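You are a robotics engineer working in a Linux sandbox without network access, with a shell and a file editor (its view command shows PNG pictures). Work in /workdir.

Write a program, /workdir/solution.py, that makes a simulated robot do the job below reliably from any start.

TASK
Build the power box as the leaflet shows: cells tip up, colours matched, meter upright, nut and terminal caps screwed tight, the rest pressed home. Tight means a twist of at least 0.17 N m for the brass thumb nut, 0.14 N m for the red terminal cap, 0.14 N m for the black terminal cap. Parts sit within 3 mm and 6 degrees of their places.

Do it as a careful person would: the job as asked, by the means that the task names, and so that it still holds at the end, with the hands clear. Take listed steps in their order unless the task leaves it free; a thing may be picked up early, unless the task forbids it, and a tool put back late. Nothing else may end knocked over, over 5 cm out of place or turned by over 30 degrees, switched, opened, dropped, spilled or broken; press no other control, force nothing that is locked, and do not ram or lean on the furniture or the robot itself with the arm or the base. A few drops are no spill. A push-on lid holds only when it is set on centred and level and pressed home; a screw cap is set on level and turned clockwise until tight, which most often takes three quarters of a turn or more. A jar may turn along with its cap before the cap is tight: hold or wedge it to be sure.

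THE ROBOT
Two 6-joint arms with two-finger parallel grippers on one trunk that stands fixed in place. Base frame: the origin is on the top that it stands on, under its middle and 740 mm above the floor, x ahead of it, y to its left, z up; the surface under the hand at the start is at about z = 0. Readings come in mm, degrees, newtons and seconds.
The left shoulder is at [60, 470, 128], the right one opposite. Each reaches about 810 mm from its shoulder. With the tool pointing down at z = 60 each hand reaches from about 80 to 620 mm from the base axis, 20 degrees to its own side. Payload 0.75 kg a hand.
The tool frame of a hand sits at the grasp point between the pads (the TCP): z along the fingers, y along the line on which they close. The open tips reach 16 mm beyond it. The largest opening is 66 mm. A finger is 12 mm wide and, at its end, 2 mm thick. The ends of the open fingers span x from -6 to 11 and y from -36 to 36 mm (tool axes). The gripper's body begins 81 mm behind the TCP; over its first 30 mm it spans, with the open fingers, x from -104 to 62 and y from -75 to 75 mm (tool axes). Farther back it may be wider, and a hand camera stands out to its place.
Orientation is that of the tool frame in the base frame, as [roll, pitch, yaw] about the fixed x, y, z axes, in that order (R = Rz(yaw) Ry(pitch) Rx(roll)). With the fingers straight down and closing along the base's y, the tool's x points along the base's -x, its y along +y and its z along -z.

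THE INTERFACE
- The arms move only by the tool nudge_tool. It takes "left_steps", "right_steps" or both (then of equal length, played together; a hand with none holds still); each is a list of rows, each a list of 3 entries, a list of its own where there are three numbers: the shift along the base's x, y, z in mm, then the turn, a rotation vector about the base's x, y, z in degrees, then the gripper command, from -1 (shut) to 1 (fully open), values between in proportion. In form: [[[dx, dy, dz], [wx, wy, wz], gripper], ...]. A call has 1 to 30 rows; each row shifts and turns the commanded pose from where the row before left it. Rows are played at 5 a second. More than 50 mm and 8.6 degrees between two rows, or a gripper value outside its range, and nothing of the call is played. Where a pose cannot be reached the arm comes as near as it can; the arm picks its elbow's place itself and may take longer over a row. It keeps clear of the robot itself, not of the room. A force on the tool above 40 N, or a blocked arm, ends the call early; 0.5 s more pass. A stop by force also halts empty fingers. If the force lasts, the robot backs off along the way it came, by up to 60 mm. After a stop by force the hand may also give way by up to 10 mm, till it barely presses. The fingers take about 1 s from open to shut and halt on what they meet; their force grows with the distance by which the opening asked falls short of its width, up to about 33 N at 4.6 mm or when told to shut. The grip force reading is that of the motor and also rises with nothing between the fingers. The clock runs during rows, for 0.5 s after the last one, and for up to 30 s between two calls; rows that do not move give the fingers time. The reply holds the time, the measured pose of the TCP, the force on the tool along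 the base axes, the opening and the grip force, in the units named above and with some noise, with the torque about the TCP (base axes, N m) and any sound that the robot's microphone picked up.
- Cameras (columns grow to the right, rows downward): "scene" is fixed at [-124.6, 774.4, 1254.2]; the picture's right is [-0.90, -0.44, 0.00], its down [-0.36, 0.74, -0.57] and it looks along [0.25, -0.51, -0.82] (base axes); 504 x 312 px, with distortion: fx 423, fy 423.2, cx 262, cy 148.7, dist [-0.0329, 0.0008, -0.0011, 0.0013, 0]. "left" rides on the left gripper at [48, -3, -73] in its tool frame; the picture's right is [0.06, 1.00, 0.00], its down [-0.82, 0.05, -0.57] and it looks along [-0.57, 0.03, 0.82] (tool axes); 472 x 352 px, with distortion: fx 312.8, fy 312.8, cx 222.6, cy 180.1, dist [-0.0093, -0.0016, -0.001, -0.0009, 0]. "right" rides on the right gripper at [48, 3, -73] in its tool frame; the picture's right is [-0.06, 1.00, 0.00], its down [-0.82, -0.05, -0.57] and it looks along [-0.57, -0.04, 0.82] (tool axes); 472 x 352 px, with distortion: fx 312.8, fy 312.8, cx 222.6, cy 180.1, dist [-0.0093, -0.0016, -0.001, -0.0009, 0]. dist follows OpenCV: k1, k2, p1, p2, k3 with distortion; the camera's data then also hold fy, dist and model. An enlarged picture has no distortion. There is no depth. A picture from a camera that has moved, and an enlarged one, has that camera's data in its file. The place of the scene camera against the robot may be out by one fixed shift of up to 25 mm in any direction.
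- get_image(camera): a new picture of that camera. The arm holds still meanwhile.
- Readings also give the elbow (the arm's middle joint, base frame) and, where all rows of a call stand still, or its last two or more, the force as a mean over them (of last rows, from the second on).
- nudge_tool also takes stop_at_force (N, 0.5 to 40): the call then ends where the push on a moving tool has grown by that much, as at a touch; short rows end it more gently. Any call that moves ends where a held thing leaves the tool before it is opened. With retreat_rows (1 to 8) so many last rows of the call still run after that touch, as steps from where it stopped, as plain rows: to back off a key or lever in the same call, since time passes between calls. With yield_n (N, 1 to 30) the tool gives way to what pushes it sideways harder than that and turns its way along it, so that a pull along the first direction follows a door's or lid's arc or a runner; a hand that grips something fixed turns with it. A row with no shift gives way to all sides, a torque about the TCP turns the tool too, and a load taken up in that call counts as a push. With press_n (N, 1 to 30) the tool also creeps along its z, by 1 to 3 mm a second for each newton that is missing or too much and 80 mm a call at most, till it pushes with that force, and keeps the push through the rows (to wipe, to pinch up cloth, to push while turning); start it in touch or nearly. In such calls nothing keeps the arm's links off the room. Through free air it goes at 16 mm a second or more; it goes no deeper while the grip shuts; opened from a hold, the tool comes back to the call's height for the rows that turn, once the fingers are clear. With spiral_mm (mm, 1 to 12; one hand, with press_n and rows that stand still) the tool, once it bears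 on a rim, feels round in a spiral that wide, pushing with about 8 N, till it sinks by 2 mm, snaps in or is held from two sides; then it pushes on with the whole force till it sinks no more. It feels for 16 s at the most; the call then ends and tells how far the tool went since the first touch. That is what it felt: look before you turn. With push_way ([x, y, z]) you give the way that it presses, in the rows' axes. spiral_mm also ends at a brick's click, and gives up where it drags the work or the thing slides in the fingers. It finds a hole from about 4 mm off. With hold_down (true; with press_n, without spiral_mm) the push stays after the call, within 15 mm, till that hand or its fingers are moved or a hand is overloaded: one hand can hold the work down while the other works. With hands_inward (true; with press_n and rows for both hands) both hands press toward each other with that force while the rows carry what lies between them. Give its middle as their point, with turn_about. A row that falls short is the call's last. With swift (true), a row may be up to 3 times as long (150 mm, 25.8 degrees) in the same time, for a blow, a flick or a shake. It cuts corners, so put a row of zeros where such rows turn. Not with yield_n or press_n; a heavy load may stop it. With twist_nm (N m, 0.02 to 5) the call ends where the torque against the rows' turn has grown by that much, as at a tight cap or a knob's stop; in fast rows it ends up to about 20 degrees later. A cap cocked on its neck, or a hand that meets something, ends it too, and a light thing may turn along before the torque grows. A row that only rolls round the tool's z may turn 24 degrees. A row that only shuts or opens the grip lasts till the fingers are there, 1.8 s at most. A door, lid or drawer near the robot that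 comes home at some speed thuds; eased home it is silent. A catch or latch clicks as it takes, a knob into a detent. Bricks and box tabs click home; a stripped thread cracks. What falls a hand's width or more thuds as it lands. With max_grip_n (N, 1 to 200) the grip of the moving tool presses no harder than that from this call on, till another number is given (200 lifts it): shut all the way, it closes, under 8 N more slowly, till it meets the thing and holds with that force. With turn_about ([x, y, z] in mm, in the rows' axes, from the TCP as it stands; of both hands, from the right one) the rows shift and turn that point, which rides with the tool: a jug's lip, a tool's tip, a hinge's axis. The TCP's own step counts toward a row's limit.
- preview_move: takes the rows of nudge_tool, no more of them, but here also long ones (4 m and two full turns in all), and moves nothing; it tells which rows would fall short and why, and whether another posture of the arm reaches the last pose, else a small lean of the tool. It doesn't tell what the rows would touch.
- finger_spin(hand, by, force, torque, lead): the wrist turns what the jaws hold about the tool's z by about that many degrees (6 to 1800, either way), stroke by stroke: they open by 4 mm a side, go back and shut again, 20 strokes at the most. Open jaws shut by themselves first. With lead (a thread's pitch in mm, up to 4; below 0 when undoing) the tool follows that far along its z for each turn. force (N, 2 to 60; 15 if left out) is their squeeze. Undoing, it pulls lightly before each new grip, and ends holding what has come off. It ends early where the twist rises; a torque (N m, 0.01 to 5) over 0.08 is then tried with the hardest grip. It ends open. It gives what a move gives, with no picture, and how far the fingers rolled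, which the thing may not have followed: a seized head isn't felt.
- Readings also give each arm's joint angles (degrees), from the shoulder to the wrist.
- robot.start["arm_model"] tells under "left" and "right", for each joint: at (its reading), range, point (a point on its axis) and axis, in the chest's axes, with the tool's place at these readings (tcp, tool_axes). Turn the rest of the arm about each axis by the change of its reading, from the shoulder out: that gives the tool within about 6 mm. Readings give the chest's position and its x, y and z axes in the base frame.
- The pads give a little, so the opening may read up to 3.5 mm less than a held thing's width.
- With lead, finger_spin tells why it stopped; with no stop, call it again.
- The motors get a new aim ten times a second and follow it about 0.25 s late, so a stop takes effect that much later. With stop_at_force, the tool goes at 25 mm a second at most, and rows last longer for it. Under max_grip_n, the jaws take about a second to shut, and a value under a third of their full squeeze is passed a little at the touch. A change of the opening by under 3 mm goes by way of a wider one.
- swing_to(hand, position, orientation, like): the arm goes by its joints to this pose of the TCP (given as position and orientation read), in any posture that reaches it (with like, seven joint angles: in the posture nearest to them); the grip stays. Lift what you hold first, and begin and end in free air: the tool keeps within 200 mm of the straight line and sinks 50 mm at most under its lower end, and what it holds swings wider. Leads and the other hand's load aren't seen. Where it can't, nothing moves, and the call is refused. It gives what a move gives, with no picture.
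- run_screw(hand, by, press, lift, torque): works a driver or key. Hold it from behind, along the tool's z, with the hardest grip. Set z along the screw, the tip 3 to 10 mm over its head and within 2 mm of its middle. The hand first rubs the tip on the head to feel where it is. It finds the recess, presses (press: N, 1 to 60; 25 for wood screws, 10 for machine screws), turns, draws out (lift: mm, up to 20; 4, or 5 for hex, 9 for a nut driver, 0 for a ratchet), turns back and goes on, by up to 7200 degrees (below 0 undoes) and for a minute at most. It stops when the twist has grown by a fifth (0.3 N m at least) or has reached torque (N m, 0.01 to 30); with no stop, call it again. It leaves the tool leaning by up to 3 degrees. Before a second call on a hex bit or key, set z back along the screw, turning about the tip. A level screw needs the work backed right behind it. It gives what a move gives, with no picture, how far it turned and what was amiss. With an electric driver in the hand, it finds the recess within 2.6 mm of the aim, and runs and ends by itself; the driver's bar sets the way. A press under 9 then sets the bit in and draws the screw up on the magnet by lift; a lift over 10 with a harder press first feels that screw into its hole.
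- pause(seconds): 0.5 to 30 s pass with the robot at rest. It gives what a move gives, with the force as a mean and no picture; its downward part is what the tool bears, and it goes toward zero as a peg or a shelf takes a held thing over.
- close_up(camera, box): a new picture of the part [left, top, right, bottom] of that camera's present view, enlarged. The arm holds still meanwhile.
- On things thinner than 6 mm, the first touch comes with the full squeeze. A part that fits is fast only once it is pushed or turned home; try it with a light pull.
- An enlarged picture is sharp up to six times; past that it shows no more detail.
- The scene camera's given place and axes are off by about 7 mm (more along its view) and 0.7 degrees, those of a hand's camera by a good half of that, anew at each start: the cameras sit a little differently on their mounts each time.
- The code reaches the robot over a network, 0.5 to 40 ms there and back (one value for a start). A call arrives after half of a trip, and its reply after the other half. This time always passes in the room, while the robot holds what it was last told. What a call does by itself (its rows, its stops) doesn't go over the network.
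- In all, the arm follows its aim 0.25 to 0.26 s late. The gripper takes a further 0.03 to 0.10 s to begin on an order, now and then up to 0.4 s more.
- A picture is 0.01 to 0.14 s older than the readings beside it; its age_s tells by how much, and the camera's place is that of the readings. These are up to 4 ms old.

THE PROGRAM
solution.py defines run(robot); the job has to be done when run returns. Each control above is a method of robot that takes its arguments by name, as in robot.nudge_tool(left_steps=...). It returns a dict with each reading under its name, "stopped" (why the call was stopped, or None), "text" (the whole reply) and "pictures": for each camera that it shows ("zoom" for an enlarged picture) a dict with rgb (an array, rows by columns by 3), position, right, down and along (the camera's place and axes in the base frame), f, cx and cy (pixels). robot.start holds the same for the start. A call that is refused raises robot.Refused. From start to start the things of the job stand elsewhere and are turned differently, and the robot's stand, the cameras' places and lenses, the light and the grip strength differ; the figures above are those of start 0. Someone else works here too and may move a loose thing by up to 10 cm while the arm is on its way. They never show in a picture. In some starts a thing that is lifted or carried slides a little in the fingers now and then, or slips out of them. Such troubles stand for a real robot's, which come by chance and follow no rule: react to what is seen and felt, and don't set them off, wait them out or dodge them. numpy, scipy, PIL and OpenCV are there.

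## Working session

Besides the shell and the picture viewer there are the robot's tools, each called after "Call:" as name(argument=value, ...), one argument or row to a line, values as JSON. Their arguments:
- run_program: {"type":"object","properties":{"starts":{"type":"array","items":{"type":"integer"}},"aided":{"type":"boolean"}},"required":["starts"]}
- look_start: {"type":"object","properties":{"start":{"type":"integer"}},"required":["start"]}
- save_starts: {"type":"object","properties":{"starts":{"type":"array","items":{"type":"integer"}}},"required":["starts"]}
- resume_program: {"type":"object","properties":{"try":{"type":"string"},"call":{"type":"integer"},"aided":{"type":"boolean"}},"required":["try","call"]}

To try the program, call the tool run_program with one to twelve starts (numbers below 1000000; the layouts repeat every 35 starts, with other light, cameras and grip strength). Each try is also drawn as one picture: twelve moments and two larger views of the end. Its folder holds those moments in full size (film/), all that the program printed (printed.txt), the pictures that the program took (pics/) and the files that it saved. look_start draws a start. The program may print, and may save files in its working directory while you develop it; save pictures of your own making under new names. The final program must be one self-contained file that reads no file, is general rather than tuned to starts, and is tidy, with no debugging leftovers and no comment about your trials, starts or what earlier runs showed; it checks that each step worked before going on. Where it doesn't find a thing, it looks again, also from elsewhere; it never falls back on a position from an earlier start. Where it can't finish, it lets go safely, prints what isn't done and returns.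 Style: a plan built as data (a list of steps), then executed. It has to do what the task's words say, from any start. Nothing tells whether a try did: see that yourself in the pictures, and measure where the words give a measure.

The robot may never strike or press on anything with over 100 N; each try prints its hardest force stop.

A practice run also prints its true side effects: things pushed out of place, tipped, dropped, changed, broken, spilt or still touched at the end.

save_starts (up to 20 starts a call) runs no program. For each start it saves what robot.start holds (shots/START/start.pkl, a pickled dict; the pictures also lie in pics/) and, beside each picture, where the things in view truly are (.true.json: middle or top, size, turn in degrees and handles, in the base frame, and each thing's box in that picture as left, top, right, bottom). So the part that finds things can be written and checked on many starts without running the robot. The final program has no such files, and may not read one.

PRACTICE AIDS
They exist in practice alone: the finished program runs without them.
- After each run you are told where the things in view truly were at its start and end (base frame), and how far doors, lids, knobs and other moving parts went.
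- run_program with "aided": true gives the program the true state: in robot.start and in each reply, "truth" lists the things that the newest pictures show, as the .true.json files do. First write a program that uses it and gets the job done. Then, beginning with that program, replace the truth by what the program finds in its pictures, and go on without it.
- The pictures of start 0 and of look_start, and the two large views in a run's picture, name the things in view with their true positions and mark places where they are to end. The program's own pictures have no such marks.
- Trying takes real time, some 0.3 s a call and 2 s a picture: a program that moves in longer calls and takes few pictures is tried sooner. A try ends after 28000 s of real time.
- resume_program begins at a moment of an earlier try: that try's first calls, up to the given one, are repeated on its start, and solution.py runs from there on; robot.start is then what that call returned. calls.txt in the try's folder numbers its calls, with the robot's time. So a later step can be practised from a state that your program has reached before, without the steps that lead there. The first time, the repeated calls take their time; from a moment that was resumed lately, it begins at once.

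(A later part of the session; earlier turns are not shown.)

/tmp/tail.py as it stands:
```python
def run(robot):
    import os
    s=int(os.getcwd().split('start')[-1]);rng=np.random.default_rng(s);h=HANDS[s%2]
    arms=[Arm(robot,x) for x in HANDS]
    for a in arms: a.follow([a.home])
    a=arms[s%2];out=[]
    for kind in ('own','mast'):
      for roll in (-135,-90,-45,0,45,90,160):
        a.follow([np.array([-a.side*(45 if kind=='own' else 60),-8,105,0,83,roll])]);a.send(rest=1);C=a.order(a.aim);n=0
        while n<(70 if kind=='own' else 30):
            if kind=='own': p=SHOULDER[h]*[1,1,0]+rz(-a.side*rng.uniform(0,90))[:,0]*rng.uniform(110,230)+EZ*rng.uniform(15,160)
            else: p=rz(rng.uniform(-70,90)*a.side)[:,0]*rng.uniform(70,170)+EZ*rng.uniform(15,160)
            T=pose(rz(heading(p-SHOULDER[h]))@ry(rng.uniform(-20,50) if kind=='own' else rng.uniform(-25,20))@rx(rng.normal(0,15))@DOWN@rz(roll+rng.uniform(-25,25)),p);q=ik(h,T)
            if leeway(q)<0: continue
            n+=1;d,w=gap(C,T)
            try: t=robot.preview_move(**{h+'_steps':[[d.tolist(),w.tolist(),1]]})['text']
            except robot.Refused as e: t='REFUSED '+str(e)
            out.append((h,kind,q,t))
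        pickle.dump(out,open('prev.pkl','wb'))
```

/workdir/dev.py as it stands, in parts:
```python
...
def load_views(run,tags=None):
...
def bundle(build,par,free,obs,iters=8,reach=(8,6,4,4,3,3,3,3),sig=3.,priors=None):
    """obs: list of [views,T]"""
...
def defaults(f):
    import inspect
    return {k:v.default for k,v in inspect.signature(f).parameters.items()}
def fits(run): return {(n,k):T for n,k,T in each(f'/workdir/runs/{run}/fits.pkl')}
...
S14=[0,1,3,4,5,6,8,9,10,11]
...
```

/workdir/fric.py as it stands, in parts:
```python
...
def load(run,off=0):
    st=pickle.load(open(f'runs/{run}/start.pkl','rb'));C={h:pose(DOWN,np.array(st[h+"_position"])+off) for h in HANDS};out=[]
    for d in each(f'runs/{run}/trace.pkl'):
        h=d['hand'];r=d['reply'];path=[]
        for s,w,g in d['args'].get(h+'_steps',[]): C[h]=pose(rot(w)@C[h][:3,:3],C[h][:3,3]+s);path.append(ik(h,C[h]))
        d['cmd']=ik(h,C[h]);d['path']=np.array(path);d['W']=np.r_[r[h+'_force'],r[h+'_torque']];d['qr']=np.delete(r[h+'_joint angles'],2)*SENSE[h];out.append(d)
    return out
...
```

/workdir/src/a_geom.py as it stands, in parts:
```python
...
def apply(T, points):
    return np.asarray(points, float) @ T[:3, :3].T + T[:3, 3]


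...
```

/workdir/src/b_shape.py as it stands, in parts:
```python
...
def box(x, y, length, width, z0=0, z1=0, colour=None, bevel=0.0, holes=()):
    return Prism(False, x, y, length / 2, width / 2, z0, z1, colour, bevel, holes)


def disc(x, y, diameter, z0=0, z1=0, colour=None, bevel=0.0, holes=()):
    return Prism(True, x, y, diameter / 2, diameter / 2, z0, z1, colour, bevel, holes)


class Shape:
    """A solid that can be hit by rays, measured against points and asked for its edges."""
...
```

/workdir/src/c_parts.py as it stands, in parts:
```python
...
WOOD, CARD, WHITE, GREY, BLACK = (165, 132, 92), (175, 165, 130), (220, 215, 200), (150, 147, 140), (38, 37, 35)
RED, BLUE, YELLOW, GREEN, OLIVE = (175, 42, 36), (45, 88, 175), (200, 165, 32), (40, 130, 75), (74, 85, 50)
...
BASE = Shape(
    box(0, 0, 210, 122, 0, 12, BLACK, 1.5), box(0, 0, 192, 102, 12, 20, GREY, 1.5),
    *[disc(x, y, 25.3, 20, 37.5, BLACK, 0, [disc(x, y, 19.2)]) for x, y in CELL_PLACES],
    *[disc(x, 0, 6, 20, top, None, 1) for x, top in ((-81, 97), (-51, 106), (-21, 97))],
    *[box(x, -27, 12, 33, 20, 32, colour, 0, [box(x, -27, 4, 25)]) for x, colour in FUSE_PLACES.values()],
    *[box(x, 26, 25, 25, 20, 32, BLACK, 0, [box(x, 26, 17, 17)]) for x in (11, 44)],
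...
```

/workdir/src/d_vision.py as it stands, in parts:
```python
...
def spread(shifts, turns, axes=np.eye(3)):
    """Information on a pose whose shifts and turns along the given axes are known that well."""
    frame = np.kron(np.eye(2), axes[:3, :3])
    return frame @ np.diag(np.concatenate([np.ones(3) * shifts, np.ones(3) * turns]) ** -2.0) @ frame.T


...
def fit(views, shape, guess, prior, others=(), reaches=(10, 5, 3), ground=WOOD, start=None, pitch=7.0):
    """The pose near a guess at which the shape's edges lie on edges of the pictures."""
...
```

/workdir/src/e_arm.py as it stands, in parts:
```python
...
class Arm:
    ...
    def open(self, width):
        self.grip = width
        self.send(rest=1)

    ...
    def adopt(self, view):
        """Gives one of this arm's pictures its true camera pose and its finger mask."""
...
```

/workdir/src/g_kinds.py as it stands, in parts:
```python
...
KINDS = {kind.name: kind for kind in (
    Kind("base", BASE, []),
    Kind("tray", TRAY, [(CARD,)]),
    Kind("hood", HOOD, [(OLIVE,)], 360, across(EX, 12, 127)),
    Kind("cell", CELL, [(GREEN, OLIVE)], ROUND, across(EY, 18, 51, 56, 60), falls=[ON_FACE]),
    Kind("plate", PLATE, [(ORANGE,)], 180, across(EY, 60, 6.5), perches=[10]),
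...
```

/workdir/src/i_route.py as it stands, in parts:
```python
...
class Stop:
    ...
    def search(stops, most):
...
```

```bash
cd /workdir
grep -h -c between runs/014_*/log.txt | xargs; grep -h -E "locate|between" runs/014_start1/log.txt | head -3 | cut -c1-150; cat > dims.py <<'E'
exec(open('/workdir/dev.py').read())
def pairs(runs):
    O={}
    for run in runs:
        try: F=fits(run)
        except Exception: F={(n,k):T for n,k,T in pickle.load(open(f'runs/{run}/fits.pkl','rb'))}
        P=[]
        for l in open(f'runs/{run}/log.txt'):
            m=re.search(r'locate (.*) view (\d+)',l)
            if m: name,a=m[1],int(m[2])
            m=re.search(r'between view (\d+)',l)
            if m: b=int(m[1])
            m=re.search(r'gripped ([\d.]+)',l)
            if m and float(m[1])>3 and (b,name) in F: P.append((name,a,b))
        N={n for p in P for n in p[1:]};V={v.number:v for v in load_views(run,lambda d,n:n in N)}
        for name,a,b in P: O.setdefault(name,[]).append([[V[a],V[b]],F[b,name]])
    return O
E
cat > /tmp/a.py <<'E'
exec(open('/workdir/dims.py').read())
O=pairs(['021_start1','021_start3']+[f'014_start{s}' for s in S14])
for name,obs in O.items():
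    sh=KINDS[name].shape;R=[]
    for vs,T in obs:
        low=lambda T:(apply(T,sh.corners)[:,2].min() if T[2,2]<.9 else T[2,3])
        a=fit(vs,sh,T,spread(10,(1,1,5)),reaches=(6,4,3,3),pitch=5);b=fit(vs[1:],sh,T,spread(10,(1,1,5)),reaches=(6,4,3,3),pitch=5)
        R.append((low(a.T),low(b.T)-low(a.T),a.score))
    R=np.array(R);print(name,len(R),'z two views',R[:,0].round(1),'\n    one-two',R[:,1].round(1),'score',R[:,2].mean().round(2))
E
./py /tmp/a.py
```

```text
0 0 0 0 0 0 0 0 0 0
  52   68.4   locate cell view 28 0.44 [460.8 0.5 -0.5 | 0.7 -0.5 -92.0] was [460.2 -0.8 0.0 | 0.0 0.0 -97.0]
  59   73.6   locate cell view 29 0.49 [460.0 0.1 0.2 | 1.1 -1.0 -94.5] was [460.8 0.5 -0.5 | 0.7 -0.5 -92.0]
  87  109.3   locate cell view 38 0.37 [256.5 50.6 0.8 | 0.1 -0.5 -28.1] was [256.2 49.2 0.0 | 0.0 0.0 -28.0]
cell 12 z two views [ 0.4 -0.1  0.4 -0.2  0.4  1.7 -1.  -0.  -0.8 -1.2  6.2  5.9] 
    one-two [ 0.5  0.6  0.6  0.1  0.7 -0.9  1.4 -0.1  1.3  0.2  0.7  0.6] score 0.42
plate 2 z two views [9.7 9.9] 
    one-two [-0.  0.] score 0.57
nut 2 z two views [-1.   1.1] 
    one-two [-0.  -1.6] score 0.43
blue fuse 2 z two views [-1.4  0. ] 
    one-two [ 0.  -0.1] score 0.58
relay 4 z two views [-1.7 -1.6  0.8  6.4] 
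    one-two [ 0.1 -0.  -0.  -0.3] score 0.55
charger 3 z two views [-2.8 -1.1  1.1] 
    one-two [0.  0.5 0.1] score 0.32
hood 2 z two views [0.5 1.4] 
    one-two [0.2 0.3] score 0.48
knob 2 z two views [1.4 0. ] 
    one-two [-0.4 -0.2] score 0.5
outlet 2 z two views [-1.2  0.2] 
    one-two [ 0.  -0.2] score 0.73
meter 3 z two views [-0.9 -1.1  2.4] 
    one-two [ 0.1 -0.1  0.1] score 0.5
red cap 1 z two views [0.5] 
    one-two [0.6] score 0.55
black cap 2 z two views [-0.1  0.7] 
    one-two [ 0.4 -0.6] score 0.33
red fuse 1 z two views [0.3] 
    one-two [0.1] score 0.63
yellow fuse 1 z two views [0.2] 
    one-two [-0.1] score 0.58
```

```bash
cd /workdir && cat > /tmp/a.py <<'E'
exec(open('/workdir/dims.py').read())
def base(slab=12.,deck=20.,L=210.,W=122.,l=192.,w=102.,ring=37.5,od=25.3,idd=19.2,px=26.,py=27.,cx=-51.,rod=97.,mid=106.,rp=30.,fz=32.,rz_=32.,cz=32.,fl=33.,fw=12.,fy=-27.,fx=27.,fp=21.,ry_=26.,r1=11.,r2=44.,rs=25.,rh=17.,chx=80.,chl=59.,chw=13.,sl=25.,sw=4.,csl=51.,csw=5.):
    return Shape(box(0,0,L,W,0,slab,BLACK,1.5),box(0,0,l,w,slab,deck,GREY,1.5),
    *[disc(cx+i*px,j*py,od,deck,ring,BLACK,0,[disc(cx+i*px,j*py,idd)]) for i in(-1,0,1) for j in(-1,1)],
    *[disc(cx+i*rp,0,6,deck,top,None,1) for i,top in((-1,rod),(0,mid),(1,rod))],
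    *[box(fx+i*fp,fy,fw,fl,deck,fz,c,0,[box(fx+i*fp,fy,sw,sl)]) for i,c in((-1,RED),(0,BLUE),(1,YELLOW))],
    *[box(x,ry_,rs,rs,deck,rz_,BLACK,0,[box(x,ry_,rh,rh)]) for x in(r1,r2)],box(chx,0,chw,chl,deck,cz,BLACK,0,[box(chx,0,csw,csl)]))
for run in['021_start1','021_start3']:
    F=fits(run);L=open(f'runs/{run}/log.txt').read();L=L[:L.index('= 1 cell')]
    N=[int(x) for x in re.findall(r'sight (?:view|left|right) (\d+)',L)];V=load_views(run,lambda d,n:n in N);E={v.hand:v.errors for v in load_views(run,lambda d,n:30<n<70)}
    T=[T for (n,k),T in F.items() if k=='base'][0];obs=[]
    for v in V:
        v.arm.errors=E[v.hand];v.arm.adopt(v);obs.append([[v],fit([v],BASE,T,spread(5,1)).T])
    p=defaults(base);q=bundle(base,p,[k for k in p if k not in('L','W')],obs,iters=6,reach=(4,3))
    print('z',np.array([o[1][2,3] for o in obs]))
E
time ./py /tmp/a.py; grep -h -E "INSPECT|TRUTH" runs/021_start1/log.txt | grep -A1 INSPECT | grep -v '^--' | sed -E 's/ +/ /g' | cut -c1-120 | paste - - | cut -c10-220
```

```text
score 0.66 slab=13.6 deck=21.3 l=192.4 w=102.0 ring=39.0 od=25.2 idd=19.7 px=26.0 py=27.1 cx=-51.2 rod=98.5 mid=106.6 rp=30.0 fz=33.3 rz_=33.2 cz=33.1 fl=33.1 fw=12.2 fy=-27.0 fx=27.1 fp=21.0 ry_=26.1 r1=11.1 r2=44.1 rs=25.1 rh=17.6 chx=80.1 chl=59.0 chw=13.0 sl=25.1 sw=4.2 csl=51.5 csw=5.3
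z [-1.6  -2.32  0.23 -2.1  -1.43 -1.7  -1.83 -2.27 -2.23 -1.68 -1.46 -1.83 -2.03 -1.89 -1.48  0.87]
score 0.65 slab=14.1 deck=21.7 l=192.6 w=102.5 ring=39.3 od=25.3 idd=19.3 px=26.0 py=27.0 cx=-51.1 rod=99.2 mid=108.0 rp=30.0 fz=33.5 rz_=33.8 cz=33.5 fl=33.0 fw=12.3 fy=-27.1 fx=27.1 fp=21.0 ry_=26.1 r1=11.1 r2=44.1 rs=25.1 rh=17.4 chx=80.2 chl=59.2 chw=13.0 sl=25.2 sw=4.0 csl=51.1 csw=5.6
z [-3.13 -1.46 -0.22 -2.09 -2.51 -1.86 -3.76 -2.31 -3.11 -2.39 -1.4  -1.4  -1.2  -1.3  -1.4  -1.18 -1.1  -1.59]
7 INSPECT cell view 177 0.59 120 [0.4 -0.7 2.7 | 0.5 0.2 -0.0] []	 253 222.7 TRUTH cell [ 1.02 -0.42 0. ] yaw -164.0 tilt 0 [20.0, 85.0] carrier [352.0, 8.0, 53.0] -94.0
5 INSPECT cell view 180 0.59 97 [0.2 -1.0 1.3 | 0.4 0.1 0.0] []	 263 230.5 TRUTH cell [ 1.02 -0.42 0. ] yaw -164.0 tilt 0 [20.0, 85.0] carrier [352.0, 8.0, 53.0] -94.0
5 INSPECT cell view 194 0.54 118 [-0.1 -1.2 2.4 | 0.4 -0.1 -0.0] []	 297 254.5 TRUTH cell [-0.2 -0.64 0. ] yaw -90.0 tilt 0 [20.0, 85.0] carrier [352.0, 8.0, 53.0] -94.0
9 INSPECT cell view 197 0.61 121 [-0.1 -1.1 2.3 | 0.1 0.1 0.0] []	 307 261.9 TRUTH cell [-0.2 -0.64 0. ] yaw -90.0 tilt 0 [20.0, 85.0] carrier [352.0, 8.0, 53.0] -94.0
3 INSPECT cell view 211 0.51 120 [-0.4 -0.7 2.6 | 0.8 -0.4 0.0] []	 342 287.3 TRUTH cell [-0.05 -0.31 0. ] yaw -9.0 tilt 0 [20.0, 85.0] carrier [352.0, 8.0, 53.0] -94.0
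7 INSPECT cell view 214 0.51 116 [-0.3 -0.5 3.0 | 0.7 -0.5 0.0] []	 353 295.7 TRUTH cell [-0.05 -0.31 0. ] yaw -9.0 tilt 0 [20.0, 85.0] carrier [352.0, 8.0, 53.0] -94.0
6 INSPECT cell view 228 0.58 121 [-0.7 -1.1 3.5 | 0.3 -0.3 -0.3] []	 396 335.6 TRUTH cell [0.65 0.61 0. ] yaw -81.0 tilt 0 [20.0, 85.0] carrier [352.0, 8.0, 53.0] -94.0
2 INSPECT cell view 231 0.55 121 [-0.6 -1.0 3.7 | 0.4 -0.5 0.0] []	 406 343.2 TRUTH cell [0.65 0.61 0. ] yaw -81.0 tilt 0 [20.0, 85.0] carrier [352.0, 8.0, 53.0] -94.0
0 INSPECT cell view 245 0.47 121 [0.5 -0.8 2.8 | 0.6 0.3 -0.0] []	 439 368.0 TRUTH cell [ 0.1 -0.67 0. ] yaw -85.0 tilt 0 [20.0, 85.0] carrier [352.0, 8.0, 53.0] -94.0
6 INSPECT cell view 248 0.52 119 [0.7 -0.7 3.0 | 0.4 0.2 -0.0] []	 449 375.6 TRUTH cell [ 0.1 -0.67 0. ] yaw -85.0 tilt 0 [20.0, 85.0] carrier [352.0, 8.0, 53.0] -94.0
2 INSPECT cell view 262 0.45 120 [1.5 -1.3 1.7 | -0.8 -2.4 0.1] []	 488 405.2 TRUTH cell [-0.19 0.18 0. ] yaw -46.0 tilt 0 [20.0, 85.0] carrier [352.0, 8.0, 53.0] -94.0
5 INSPECT plate view 275 0.84 215 [0.0 -0.6 -0.1 | 0.2 -0.1 0.2] []	 522 431.5 TRUTH plate [ 0.91 -0.5 -0.05] yaw -94.0 tilt 0 [85.0, 93.0] carrier [352.0, 8.0, 53.0] -94.0
2 INSPECT nut view 289 0.38 105 [0.8 -0.3 4.6 | -2.1 0.1 0.6] []	 561 480.2 TRUTH nut [-0.15 0.43 5. ] yaw 141.0 tilt 0 [99.0, 114.0] carrier [352.0, 7.0, 53.0] -94.0
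5 INSPECT nut view 301 0.35 103 [-0.1 0.4 -1.1 | 0.4 0.6 -0.8] []	 650 601.5 TRUTH nut [-0.09 0.33 -1. ] yaw 109.0 tilt 0 [93.0, 108.0] carrier [351.0, 9.0, 53.0] -93.0
1 INSPECT blue fuse view 315 0.53 77 [-0.5 0.7 -2.4 | 2.0 1.7 1.2] ['snap']	 684 626.1 TRUTH blue fuse [-0.52 -0.65 -1. ] yaw -93.0 tilt 0 [21.0, 54.0] carrier [351.0, 9.0, 53.0] -93.0
1 INSPECT relay view 339 0.62 182 [-1.0 -0.3 -0.9 | -0.4 0.2 -0.3] ['snap']	 794 728.1 TRUTH relay [-0.32 -0.41 -0.05] yaw -4.0 tilt 0 [22.0, 58.0] carrier [351.0, 9.0, 53.0] -93.0
1 INSPECT relay view 353 0.69 182 [-1.3 0.2 -1.3 | 0.5 1.6 -0.2] ['snap']	 823 746.1 TRUTH relay [-0.27 -0.68 -0.05] yaw 176.0 tilt 1 [22.0, 58.0] carrier [351.0, 9.0, 53.0] -93.0
.6 INSPECT knob view 1034 0.69 133 [-0.5 0.2 2.9 | 0.9 1.8 -0.2] ['snap']	1806 1657.6 INSPECT knob view 1037 0.58 114 [-0.3 -0.1 2.0 | 1.0 1.0 0.0] ['snap']
.2 INSPECT outlet view 1051 0.77 214 [0.0 -0.3 1.0 | -0.6 0.6 0.2] ['snap']	1856 1697.6 TRUTH meter [ 0.21 0.25 19.95] yaw -94.0 tilt 3 [121.0, 149.0] carrier [351.0, 9.0, 80.0] -94.0
.0 INSPECT meter view 1065 0.75 134 [-0.1 -1.3 0.2 | -3.6 -0.4 0.9] ['snap, pop']	1870 1713.0 TRUTH meter [ 0.21 0.25 -0.05] yaw -93.0 tilt 0 [102.0, 128.0] carrier [351.0, 10.0, 80.0] -94.0
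.3 INSPECT red cap view 1079 0.04 87 [-1.5 -1.5 3.9 | -4.2 5.8 -0.2] ['snap', 'thud']	1945 1776.0 INSPECT red cap view 1086 0.11 99 [-0.5 -1.3 3.4 | -5.6 3.3 0.0] ['snap', 'pop']
.1 INSPECT black cap view 1101 0.12 68 [0.4 -0.0 0.3 | -1.1 -3.1 0.1] ['snap', 'thud']	2025 1844.6 INSPECT black cap view 1108 0.16 99 [0.6 1.2 -3.7 | 4.5 2.0 2.4] ['snap', 'pop', 'pop', 'snap']
real	0m33.637s
user	0m33.098s
sys	0m0.398s
```

```bash
cd /workdir && ls && wc -l src/* && cat build.sh && cat src/a_geom.py src/e_arm.py
```

```text
__pycache__
base.pkl
build.sh
cal11.pkl
cal11.py
calib.py
det.py
detrep.py
detshow.py
dev.py
dims.py
fake.py
fric.py
kin.pkl
lg
mont.py
pics
plot.py
py
routes.py
runs
shots
solution.py
src
start0
stats.py
stitch.py
sub.py
   137 src/a_geom.py
   130 src/b_shape.py
    56 src/c_jaws.py
    53 src/c_parts.py
   233 src/d_vision.py
   247 src/e_arm.py
    59 src/f_calib.py
    92 src/g_kinds.py
   119 src/h_bench.py
    13 src/head.py
   105 src/i_route.py
   192 src/j_find.py
   209 src/k_scout.py
    37 src/kin0.py
   362 src/l_skills.py
    20 src/m_plan.py
   128 src/old_geom.py
    22 src/x_debug.py
    54 src/x_simple.py
    68 src/x_truth.py
  2336 total
#!/bin/bash
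# dev build: build.sh tail.py
cd /workdir; cat src/head.py src/x_debug.py src/[a-m]_*.py src/x_truth.py $1 > solution.py; python3 -m py_compile solution.py
# ---------------------------------------------------------------- geometry (mm, degrees)

EX, EY, EZ = np.eye(3)


def rx(a):
    c, s = math.cos(math.radians(a)), math.sin(math.radians(a))
    return np.array([[1, 0, 0], [0, c, -s], [0, s, c]])


def ry(a):
    c, s = math.cos(math.radians(a)), math.sin(math.radians(a))
    return np.array([[c, 0, s], [0, 1, 0], [-s, 0, c]])


def rz(a):
    c, s = math.cos(math.radians(a)), math.sin(math.radians(a))
    return np.array([[c, -s, 0], [s, c, 0], [0, 0, 1]])


def rot(vector):
    return cv2.Rodrigues(np.radians(np.asarray(vector, float)))[0]


def rotvec(R):
    return Rotation.from_matrix(R[:3, :3]).as_rotvec(degrees=True)


def pose(R=None, p=(0, 0, 0)):
    T = np.eye(4)
    if R is not None:
        T[:3, :3] = R
    T[:3, 3] = p
    return T


def nudge(change):
    """The pose given by a shift and a rotation vector."""
    return pose(rot(change[3:]), change[:3])


def shift(x=0.0, y=0.0, z=0.0):
    return pose(p=(x, y, z))


def inv(T):
    return pose(T[:3, :3].T, -T[:3, :3].T @ T[:3, 3])


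def apply(T, points):
    return np.asarray(points, float) @ T[:3, :3].T + T[:3, 3]


def norm(v):
    return np.sqrt(np.sum(np.square(v), axis=-1))


def unit(v):
    v = np.asarray(v, float)
    return v / (norm(v)[..., None] + 1e-12)


def wrap(a, period=360.0):
    return (a + period / 2) % period - period / 2


def heading(v):
    return math.degrees(math.atan2(v[1], v[0]))


def angle(a, b):
    return math.degrees(math.acos(np.clip(unit(a) @ unit(b), -1, 1)))


def swing(a, b):
    """The smallest rotation that takes direction a to direction b."""
    return rot(unit(np.cross(a, b)) * angle(a, b))


def about(R, point):
    """The motion that turns everything by R about a point."""
    return pose(R, point - R @ point)


def blend(A, B, t):
    return pose(rot(t * rotvec(B[:3, :3] @ A[:3, :3].T)) @ A[:3, :3], (1 - t) * A[:3, 3] + t * B[:3, 3])


def gap(A, B):
    """Shift and turn that lead from pose A to pose B."""
    return B[:3, 3] - A[:3, 3], rotvec(B[:3, :3] @ A[:3, :3].T)


# ---------------------------------------------------------------- arm kinematics

HANDS = ("left", "right")
SENSE = {"left": np.array([-1, 1, 1, -1, 1, -1]), "right": np.ones(6)}
SHOULDER = {"left": np.array([60.0, 470.0, 127.8]), "right": np.array([60.0, -470.0, 127.8])}
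UPPER_ARM, ELBOW_BEND, FOREARM, HAND_LENGTH = 305.7, 11.27, 300.0, 199.4
JOINT_LOW = np.array([-135, -45, 32, -150, 14, -168.0])
JOINT_HIGH = np.array([135, 64, 166, 150, 121, 168.0])
DOWN = ry(180)


def links(hand, q):
    """Elbow, wrist and tool pose at the given joint angles."""
    R = rz(q[0])
    elbow = SHOULDER[hand] + R @ ry(q[1] + ELBOW_BEND)[:, 2] * UPPER_ARM
    R = R @ ry(q[1] + q[2])
    wrist = elbow + R[:, 2] * FOREARM
    R = R @ rz(q[3]) @ ry(q[4]) @ rz(q[5])
    return elbow, wrist, pose(R, wrist + R[:, 2] * HAND_LENGTH)


def fk(hand, q):
    return links(hand, q)[2]


def ik(hand, T):
    """Joint angles for one tool pose or an array of them; out of reach, the elbow comes out straight."""
    w = T[..., :3, 3] - HAND_LENGTH * T[..., :3, 2] - SHOULDER[hand]
    reach = norm(w)
    inner = np.arccos(np.clip((UPPER_ARM ** 2 + reach ** 2 - FOREARM ** 2) / (2 * UPPER_ARM * reach), -1, 1))
    bend = np.arccos(np.clip((reach ** 2 - UPPER_ARM ** 2 - FOREARM ** 2) / (2 * UPPER_ARM * FOREARM), -1, 1))
    waist, upper = np.arctan2(w[..., 1], w[..., 0]), np.arccos(w[..., 2] / reach) - inner
    c, s, cf, sf = (f(a)[..., None] for a in (waist, upper + bend) for f in (np.cos, np.sin))
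    out, y = c * T[..., 0, :3] + s * T[..., 1, :3], c * T[..., 1, :3] - s * T[..., 0, :3]
    x, z = cf * out - sf * T[..., 2, :3], sf * out + cf * T[..., 2, :3]
    wrist = np.arctan2(y[..., 2], x[..., 2]), np.arccos(np.clip(z[..., 2], -1, 1)), np.arctan2(z[..., 1], -z[..., 0])
    return np.degrees(np.stack([waist, upper, bend, *wrist], -1)) + [0, -ELBOW_BEND, ELBOW_BEND, 0, 0, 0]


def leeway(q):
    """Degrees that are left to the nearest end of a joint's working range."""
    return np.minimum(q - JOINT_LOW, JOINT_HIGH - q).min(-1)


# ---------------------------------------------------------------- one arm with its gripper and camera

ROW_SHIFT, ROW_TURN = 46.0, 8.2
PARKED = np.array([0.0, -12, 95, -15, 90, 90])           # the left arm out of the way, its camera facing the work
LAG = np.array([0.1, 0.58, 0.28, 0.18, 0.22, 0.15])      # a moving joint stops this short of its aim
STICK = np.array([0.3, 0.72, 0.52, 0.4, 0.5, 0.43])      # a joint at rest needs its aim this far away
SCATTER = np.array([0.1, 0.12, 0.14, 0.12, 0.15, 0.17])  # and lands this far from where it should
STIFFNESS = np.array([43, 265, 227, 78, 37, 10.4])       # N m for each radian that a joint is off its aim


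class Failed(Exception):
    """A step did not work this time."""


class Lost(Failed):
    """A thing is no longer where it was known to be."""

    def __init__(self, thing, how):
        super().__init__(f"the {thing.kind.name} {how}")
        self.thing = thing


class Arm:
    """Poses are true ones: errors holds what corrects the joint readings, the tool and the camera's mount."""

    def __init__(self, robot, hand):
        self.robot, self.hand, self.side = robot, hand, 1 if hand == "left" else -1
        self.errors, self.gains, self.grip = np.zeros(18), np.ones(3), WIDEST
        self.held, self.hold, self.bite, self.heard = None, None, 0.0, []
        self.home, self.parked = PARKED * [self.side, 1, 1, self.side, 1, self.side], False
        self.note(robot.start)
        self.aim, self.axis = self.q.copy(), self.order(self.q)[:3, 2]
        self.lens = View(robot.start["pictures"][hand])
        self.given_mount = inv(fk(hand, self.q)) @ self.lens.read
        self.lens.q, self.lens.opening = self.q, WIDEST
        self.adopt(self.lens)

    def note(self, reply):
        reading = {key[len(self.hand) + 1:]: value for key, value in reply.items() if key.startswith(self.hand + "_")}
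        self.reply, self.opening, self.force = reply, reading["opening"], np.array(reading["force"])
        self.twist = reading["torque"][2]
        self.q = np.delete(reading["joint angles"], 2) * SENSE[self.hand]
        self.refine(pose(Rotation.from_euler("xyz", reading["orientation"], degrees=True).as_matrix(), reading["position"]))

    def refine(self, read_tool):
        q = ik(self.hand, read_tool)
        if np.abs(q - self.q).max() < 6:
            self.q = q

    def tool_at(self, q, errors=None):
        errors = self.errors if errors is None else errors
        return fk(self.hand, q + errors[:6]) @ nudge(errors[6:12])

    def mount(self, errors=None):
        return nudge((self.errors if errors is None else errors)[12:]) @ self.given_mount

    def joints_for(self, T):
        return ik(self.hand, T @ inv(nudge(self.errors[6:12]))) - self.errors[:6]

    @property
    def tool(self):
        return self.tool_at(self.q)

    @property
    def load(self):
        """Shape and pose in the tool frame of what the hand holds."""
        return self.held and (self.held.shape, self.hold)

    @property
    def command(self):
        return float(np.clip(self.grip / WIDEST * 2 - 1, -1, 1))

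    def sag(self, q):
        """How far the arm's weight turns each joint from what it is told."""
        elbow, wrist, tool = links(self.hand, q)
        elbow, wrist, hand = (np.array([elbow, wrist, wrist + 80 * tool[:3, 2]]) - SHOULDER[self.hand]) @ rz(q[0])[:, 0]
        return np.array([0, (4 * hand + 3 * elbow + wrist) / 2550, (hand - elbow) / 800, 0, (hand - wrist) / 800, 0])

    def order(self, aim):
        """The pose to ask for so that the joints aim at these angles."""
        return fk(self.hand, aim - self.sag(aim))

    def call(self, control, **arguments):
        self.note(getattr(self.robot, control)(**arguments))
        self.heard += [line[7:] for line in self.reply["text"].splitlines() if line.startswith("heard: ")]
        if self.reply["stopped"]:
            self.aim, self.axis = self.q + self.sag(self.q), fk(self.hand, self.q)[:3, 2]
        TRACE(self, control, arguments)  #DBG
        if self.held and (self.opening < self.bite - 5 or "left the tool" in (self.reply["stopped"] or "")):
            self.held.T = self.tool @ self.hold
            thing, self.held = self.held, None
            raise Lost(thing, "slipped out of the fingers")

    def send(self, aims=(), rest=0, **limits):
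        """Plays joint aims as rows and tells whether they all ran."""
        rows, command = [], self.command
        for aim in aims:
            step, turn = gap(self.order(self.aim), self.order(aim))
            count = int(max(norm(step) / 49.5, norm(turn) / 8.5)) + 1
            rows += [[(step / count).tolist(), (turn / count).tolist(), command]] * count
            self.aim, self.axis = np.array(aim), rot(turn) @ self.axis
        rows += [[[0, 0, 0], [0, 0, 0], command]] * rest
        for first in range(0, len(rows), 30):
            self.call("nudge_tool", **{self.hand + "_steps": rows[first:first + 30]}, **limits)
            if self.reply["stopped"]:
                return False
        return True

    def anchor(self, before):
        """After a move in free air, the joints' friction tells where their aims must lie."""
        went = self.q - before
        self.aim = np.where(np.abs(went) > 0.2, self.q + LAG * np.sign(went), np.clip(self.aim, self.q - STICK, self.q + STICK))
        self.axis = unit(6 * self.axis + self.order(self.aim)[:3, 2])

    def timetable(self, stations, pace=1.0):
        """One joint aim for each row on the way through the stations, easing off and in."""
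        dense = np.vstack([self.q] + [np.linspace(a, b, int(np.abs(b - a).max() / 3) + 2)[1:]
                                      for a, b in zip([self.q, *stations], stations)])
        tools = [fk(self.hand, q) for q in dense]
        rows = np.cumsum([0] + [max(norm(step) / ROW_SHIFT, norm(turn) / ROW_TURN, 1e-6) / pace
                                for step, turn in map(gap, tools, tools[1:])])
        count = int(rows[-1] + 2.05) if rows[-1] > 0.4 else 1
        speeds = np.minimum.reduce([np.ones(count), 0.6 + np.arange(count), 0.35 + 0.65 * np.arange(count)[::-1]])
        marks = np.cumsum(speeds) / speeds.sum() * rows[-1]
        return np.column_stack([np.interp(marks, rows, column) for column in dense.T])

    def follow(self, stations, pace=1.0, rest=0):
        """Goes through joint positions in free air."""
        aims = self.timetable(stations, pace)
        before = aims[-3].copy() if len(aims) > 2 else self.q
        aims += LAG * np.clip(np.diff(aims, axis=0, prepend=[self.q]) / 0.15, -1, 1)
        if not self.send(aims, rest):
            raise Failed(f"the {self.hand} arm was stopped: {self.reply['stopped']}")
        self.anchor(before)

    def line(self, T, start=None):
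        """Joint positions along the straight way to a tool pose."""
        start = self.tool if start is None else start
        count = int(norm(T[:3, 3] - start[:3, 3]) / 15) + 1
        return [self.joints_for(blend(start, T, (i + 1) / count)) for i in range(count)]

    def miss(self, q, T, point):
        """Shift and turn from the tool at q to the pose T, for a point of the tool; and their slopes by joint."""
        here = self.tool_at(q)
        slopes = [change_between(here, self.tool_at(q + 0.01 * way), point) * 100 for way in np.eye(6)]
        return change_between(here, T, point), np.column_stack(slopes)

    def settle(self, T, across=0.8, up=1.5, turn=1.2, point=(0, 0, 0), sinking=False, tries=6):
        """Servos onto a pose, each time with the joints that promise most. Sinking leaves height to the shoulder."""
        allowed = np.array([across, across, up, turn, turn, turn])
        joints = (0, 2, 3, 4, 5) if sinking else range(6)
        for _ in range(tries):
            miss, slopes = self.miss(self.q, T, point)
            if sinking:
                along = slopes[:, 1] / slopes[2, 1]
                miss, slopes = miss - along * miss[2], slopes - np.outer(along * [1, 1, 0, 1, 1, 1], slopes[2])
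            LOG("   settle", miss)  #DBG
            miss, slopes = miss / allowed, slopes / allowed[:, None]
            if norm(miss[:2]) < 1 and np.abs(miss).max() < 1:
                return True
            choices = []
            for some in (list(c) for count in range(1, 7) for c in itertools.combinations(joints, count)):
                step = np.zeros(6)
                step[some] = np.linalg.lstsq(slopes[:, some], miss, rcond=None)[0]
                step = np.sign(step) * np.clip(np.abs(step), STICK - LAG, 6)
                choices.append((norm(miss - slopes @ step) ** 2 + np.sum((slopes * SCATTER)[:, some] ** 2), step))
            step, before = min(choices, key=lambda choice: choice[0])[1], self.q
            ahead = np.maximum(np.abs(step) + LAG, (self.aim - before) * np.sign(step) + 0.1)
            if not self.send([before + np.sign(step) * ahead]):
                return False
            self.anchor(before)
        return False

    def strain(self, q, force, point):
        """How far the aims must lie beyond q for a point of the tool to exert a force."""
        slopes = self.miss(q, np.eye(4), point)[1][:3]
        strain = np.degrees(np.degrees(force @ slopes) / 1000 / STIFFNESS)
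        return strain + np.clip(strain, -LAG, LAG)

    def push(self, force, point, T=None, rows=2):
        """Presses down with a point of the tool, where it is or on the way to a pose."""
        q = self.q if T is None else self.joints_for(T)
        return self.send(np.linspace(self.aim, q + self.strain(q, -EZ * force, point), rows + 1)[1:])

    def roll(self, degrees, pace=23.0, **limits):
        """Turns the last joint alone, clockwise as the hand looks, and tells whether it got all the way."""
        count = int(abs(degrees) / pace) + 1
        self.aim = self.aim + np.eye(6)[5] * degrees
        row = [[0, 0, 0], (self.axis * degrees / count).tolist(), self.command]
        self.call("nudge_tool", **{self.hand + "_steps": [row] * count}, **limits)
        return not self.reply["stopped"]

    def sink(self, distance):
        """Lowers the tool by the shoulder alone, so that no other joint breaks loose."""
        rate = self.miss(self.q, self.tool, np.zeros(3))[1][2, 1]
        way = np.eye(6)[1] * (LAG[1] * np.sign(distance) - distance / rate)
        count = int(abs(distance) / 5) + 2
        return self.send([self.q + way * (i + 1) / count for i in range(count)])

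    def release(self, slack):
        self.held = None
        self.open(min(self.opening + 1 + slack, WIDEST))

    def open(self, width):
        self.grip = width
        self.send(rest=1)

    def look(self, point=None, span=None):
        """A picture of the whole view, or of span mm around a point."""
        size = self.lens.size
        half, centre = size / 2, size / 2
        if point is not None:
            self.lens.camera = self.tool @ self.mount()
            half = half * np.clip(span * self.lens.scale(point) / size[1], 1 / 6, 1)
            centre = np.clip(self.lens.project(point), half, size - half)
        frame = np.round(np.concatenate([centre - half, centre + half])).astype(int).tolist()
        view = View(self.robot.close_up(camera=self.hand, box=frame)["pictures"]["zoom"])
        self.refine(view.read @ inv(self.given_mount))
        view.arm, view.q, view.opening = self, self.q, self.opening
        KEEP(self, view)  #DBG
        return self.adopt(view)

    def adopt(self, view):
        """Gives one of this arm's pictures its true camera pose and its finger mask."""
        view.camera, view.hidden = self.mount(), np.zeros_like(view.hidden)
        for hull in Jaws(view.opening).hulls():
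            outline = cv2.convexHull(np.round(view.project(hull)).astype(np.int32))
            cv2.fillConvexPoly(view.hidden, outline, 1)
            cv2.polylines(view.hidden, [outline], True, 1, int(5 + view.f / 150))
        view.camera = self.tool_at(view.q) @ self.mount()
        return view

    def gazes(self, point, distances, slants):
        """Joint positions, high over the table, at which the camera looks at a point; and the camera's poses."""
        mount, tools = self.mount(), []
        for turn, slant, roll in itertools.product(range(-75, 76, 25), slants, range(-90, 91, 45)):
            R = rz(heading(point - SHOULDER[self.hand]) + turn) @ ry(35 - slant) @ DOWN
            R = rot(R @ mount[:3, 2] * roll) @ R
            tools += [pose(R, point - R @ (mount[:3, 2] * distance + mount[:3, 3])) for distance in distances]
        tools = np.array(tools)
        q = self.joints_for(tools)
        x, y, z = np.moveaxis(tools[:, :3, :3] @ np.vstack([BODY_CORNERS, TIP_CORNERS]).T + tools[:, :3, 3:], 1, 0)
        free = (z > np.where(x > 430, 290, 190)) & (np.hypot(x, y) > 120) & (np.abs(y) < 540) & (x > 0) & (x < 540)
        safe = free.all(1) & (leeway(q) > 3) & (q[:, 1] > -18) & (tools[:, 2, 2] < -0.5)
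        return q[safe], tools[safe] @ mount
```

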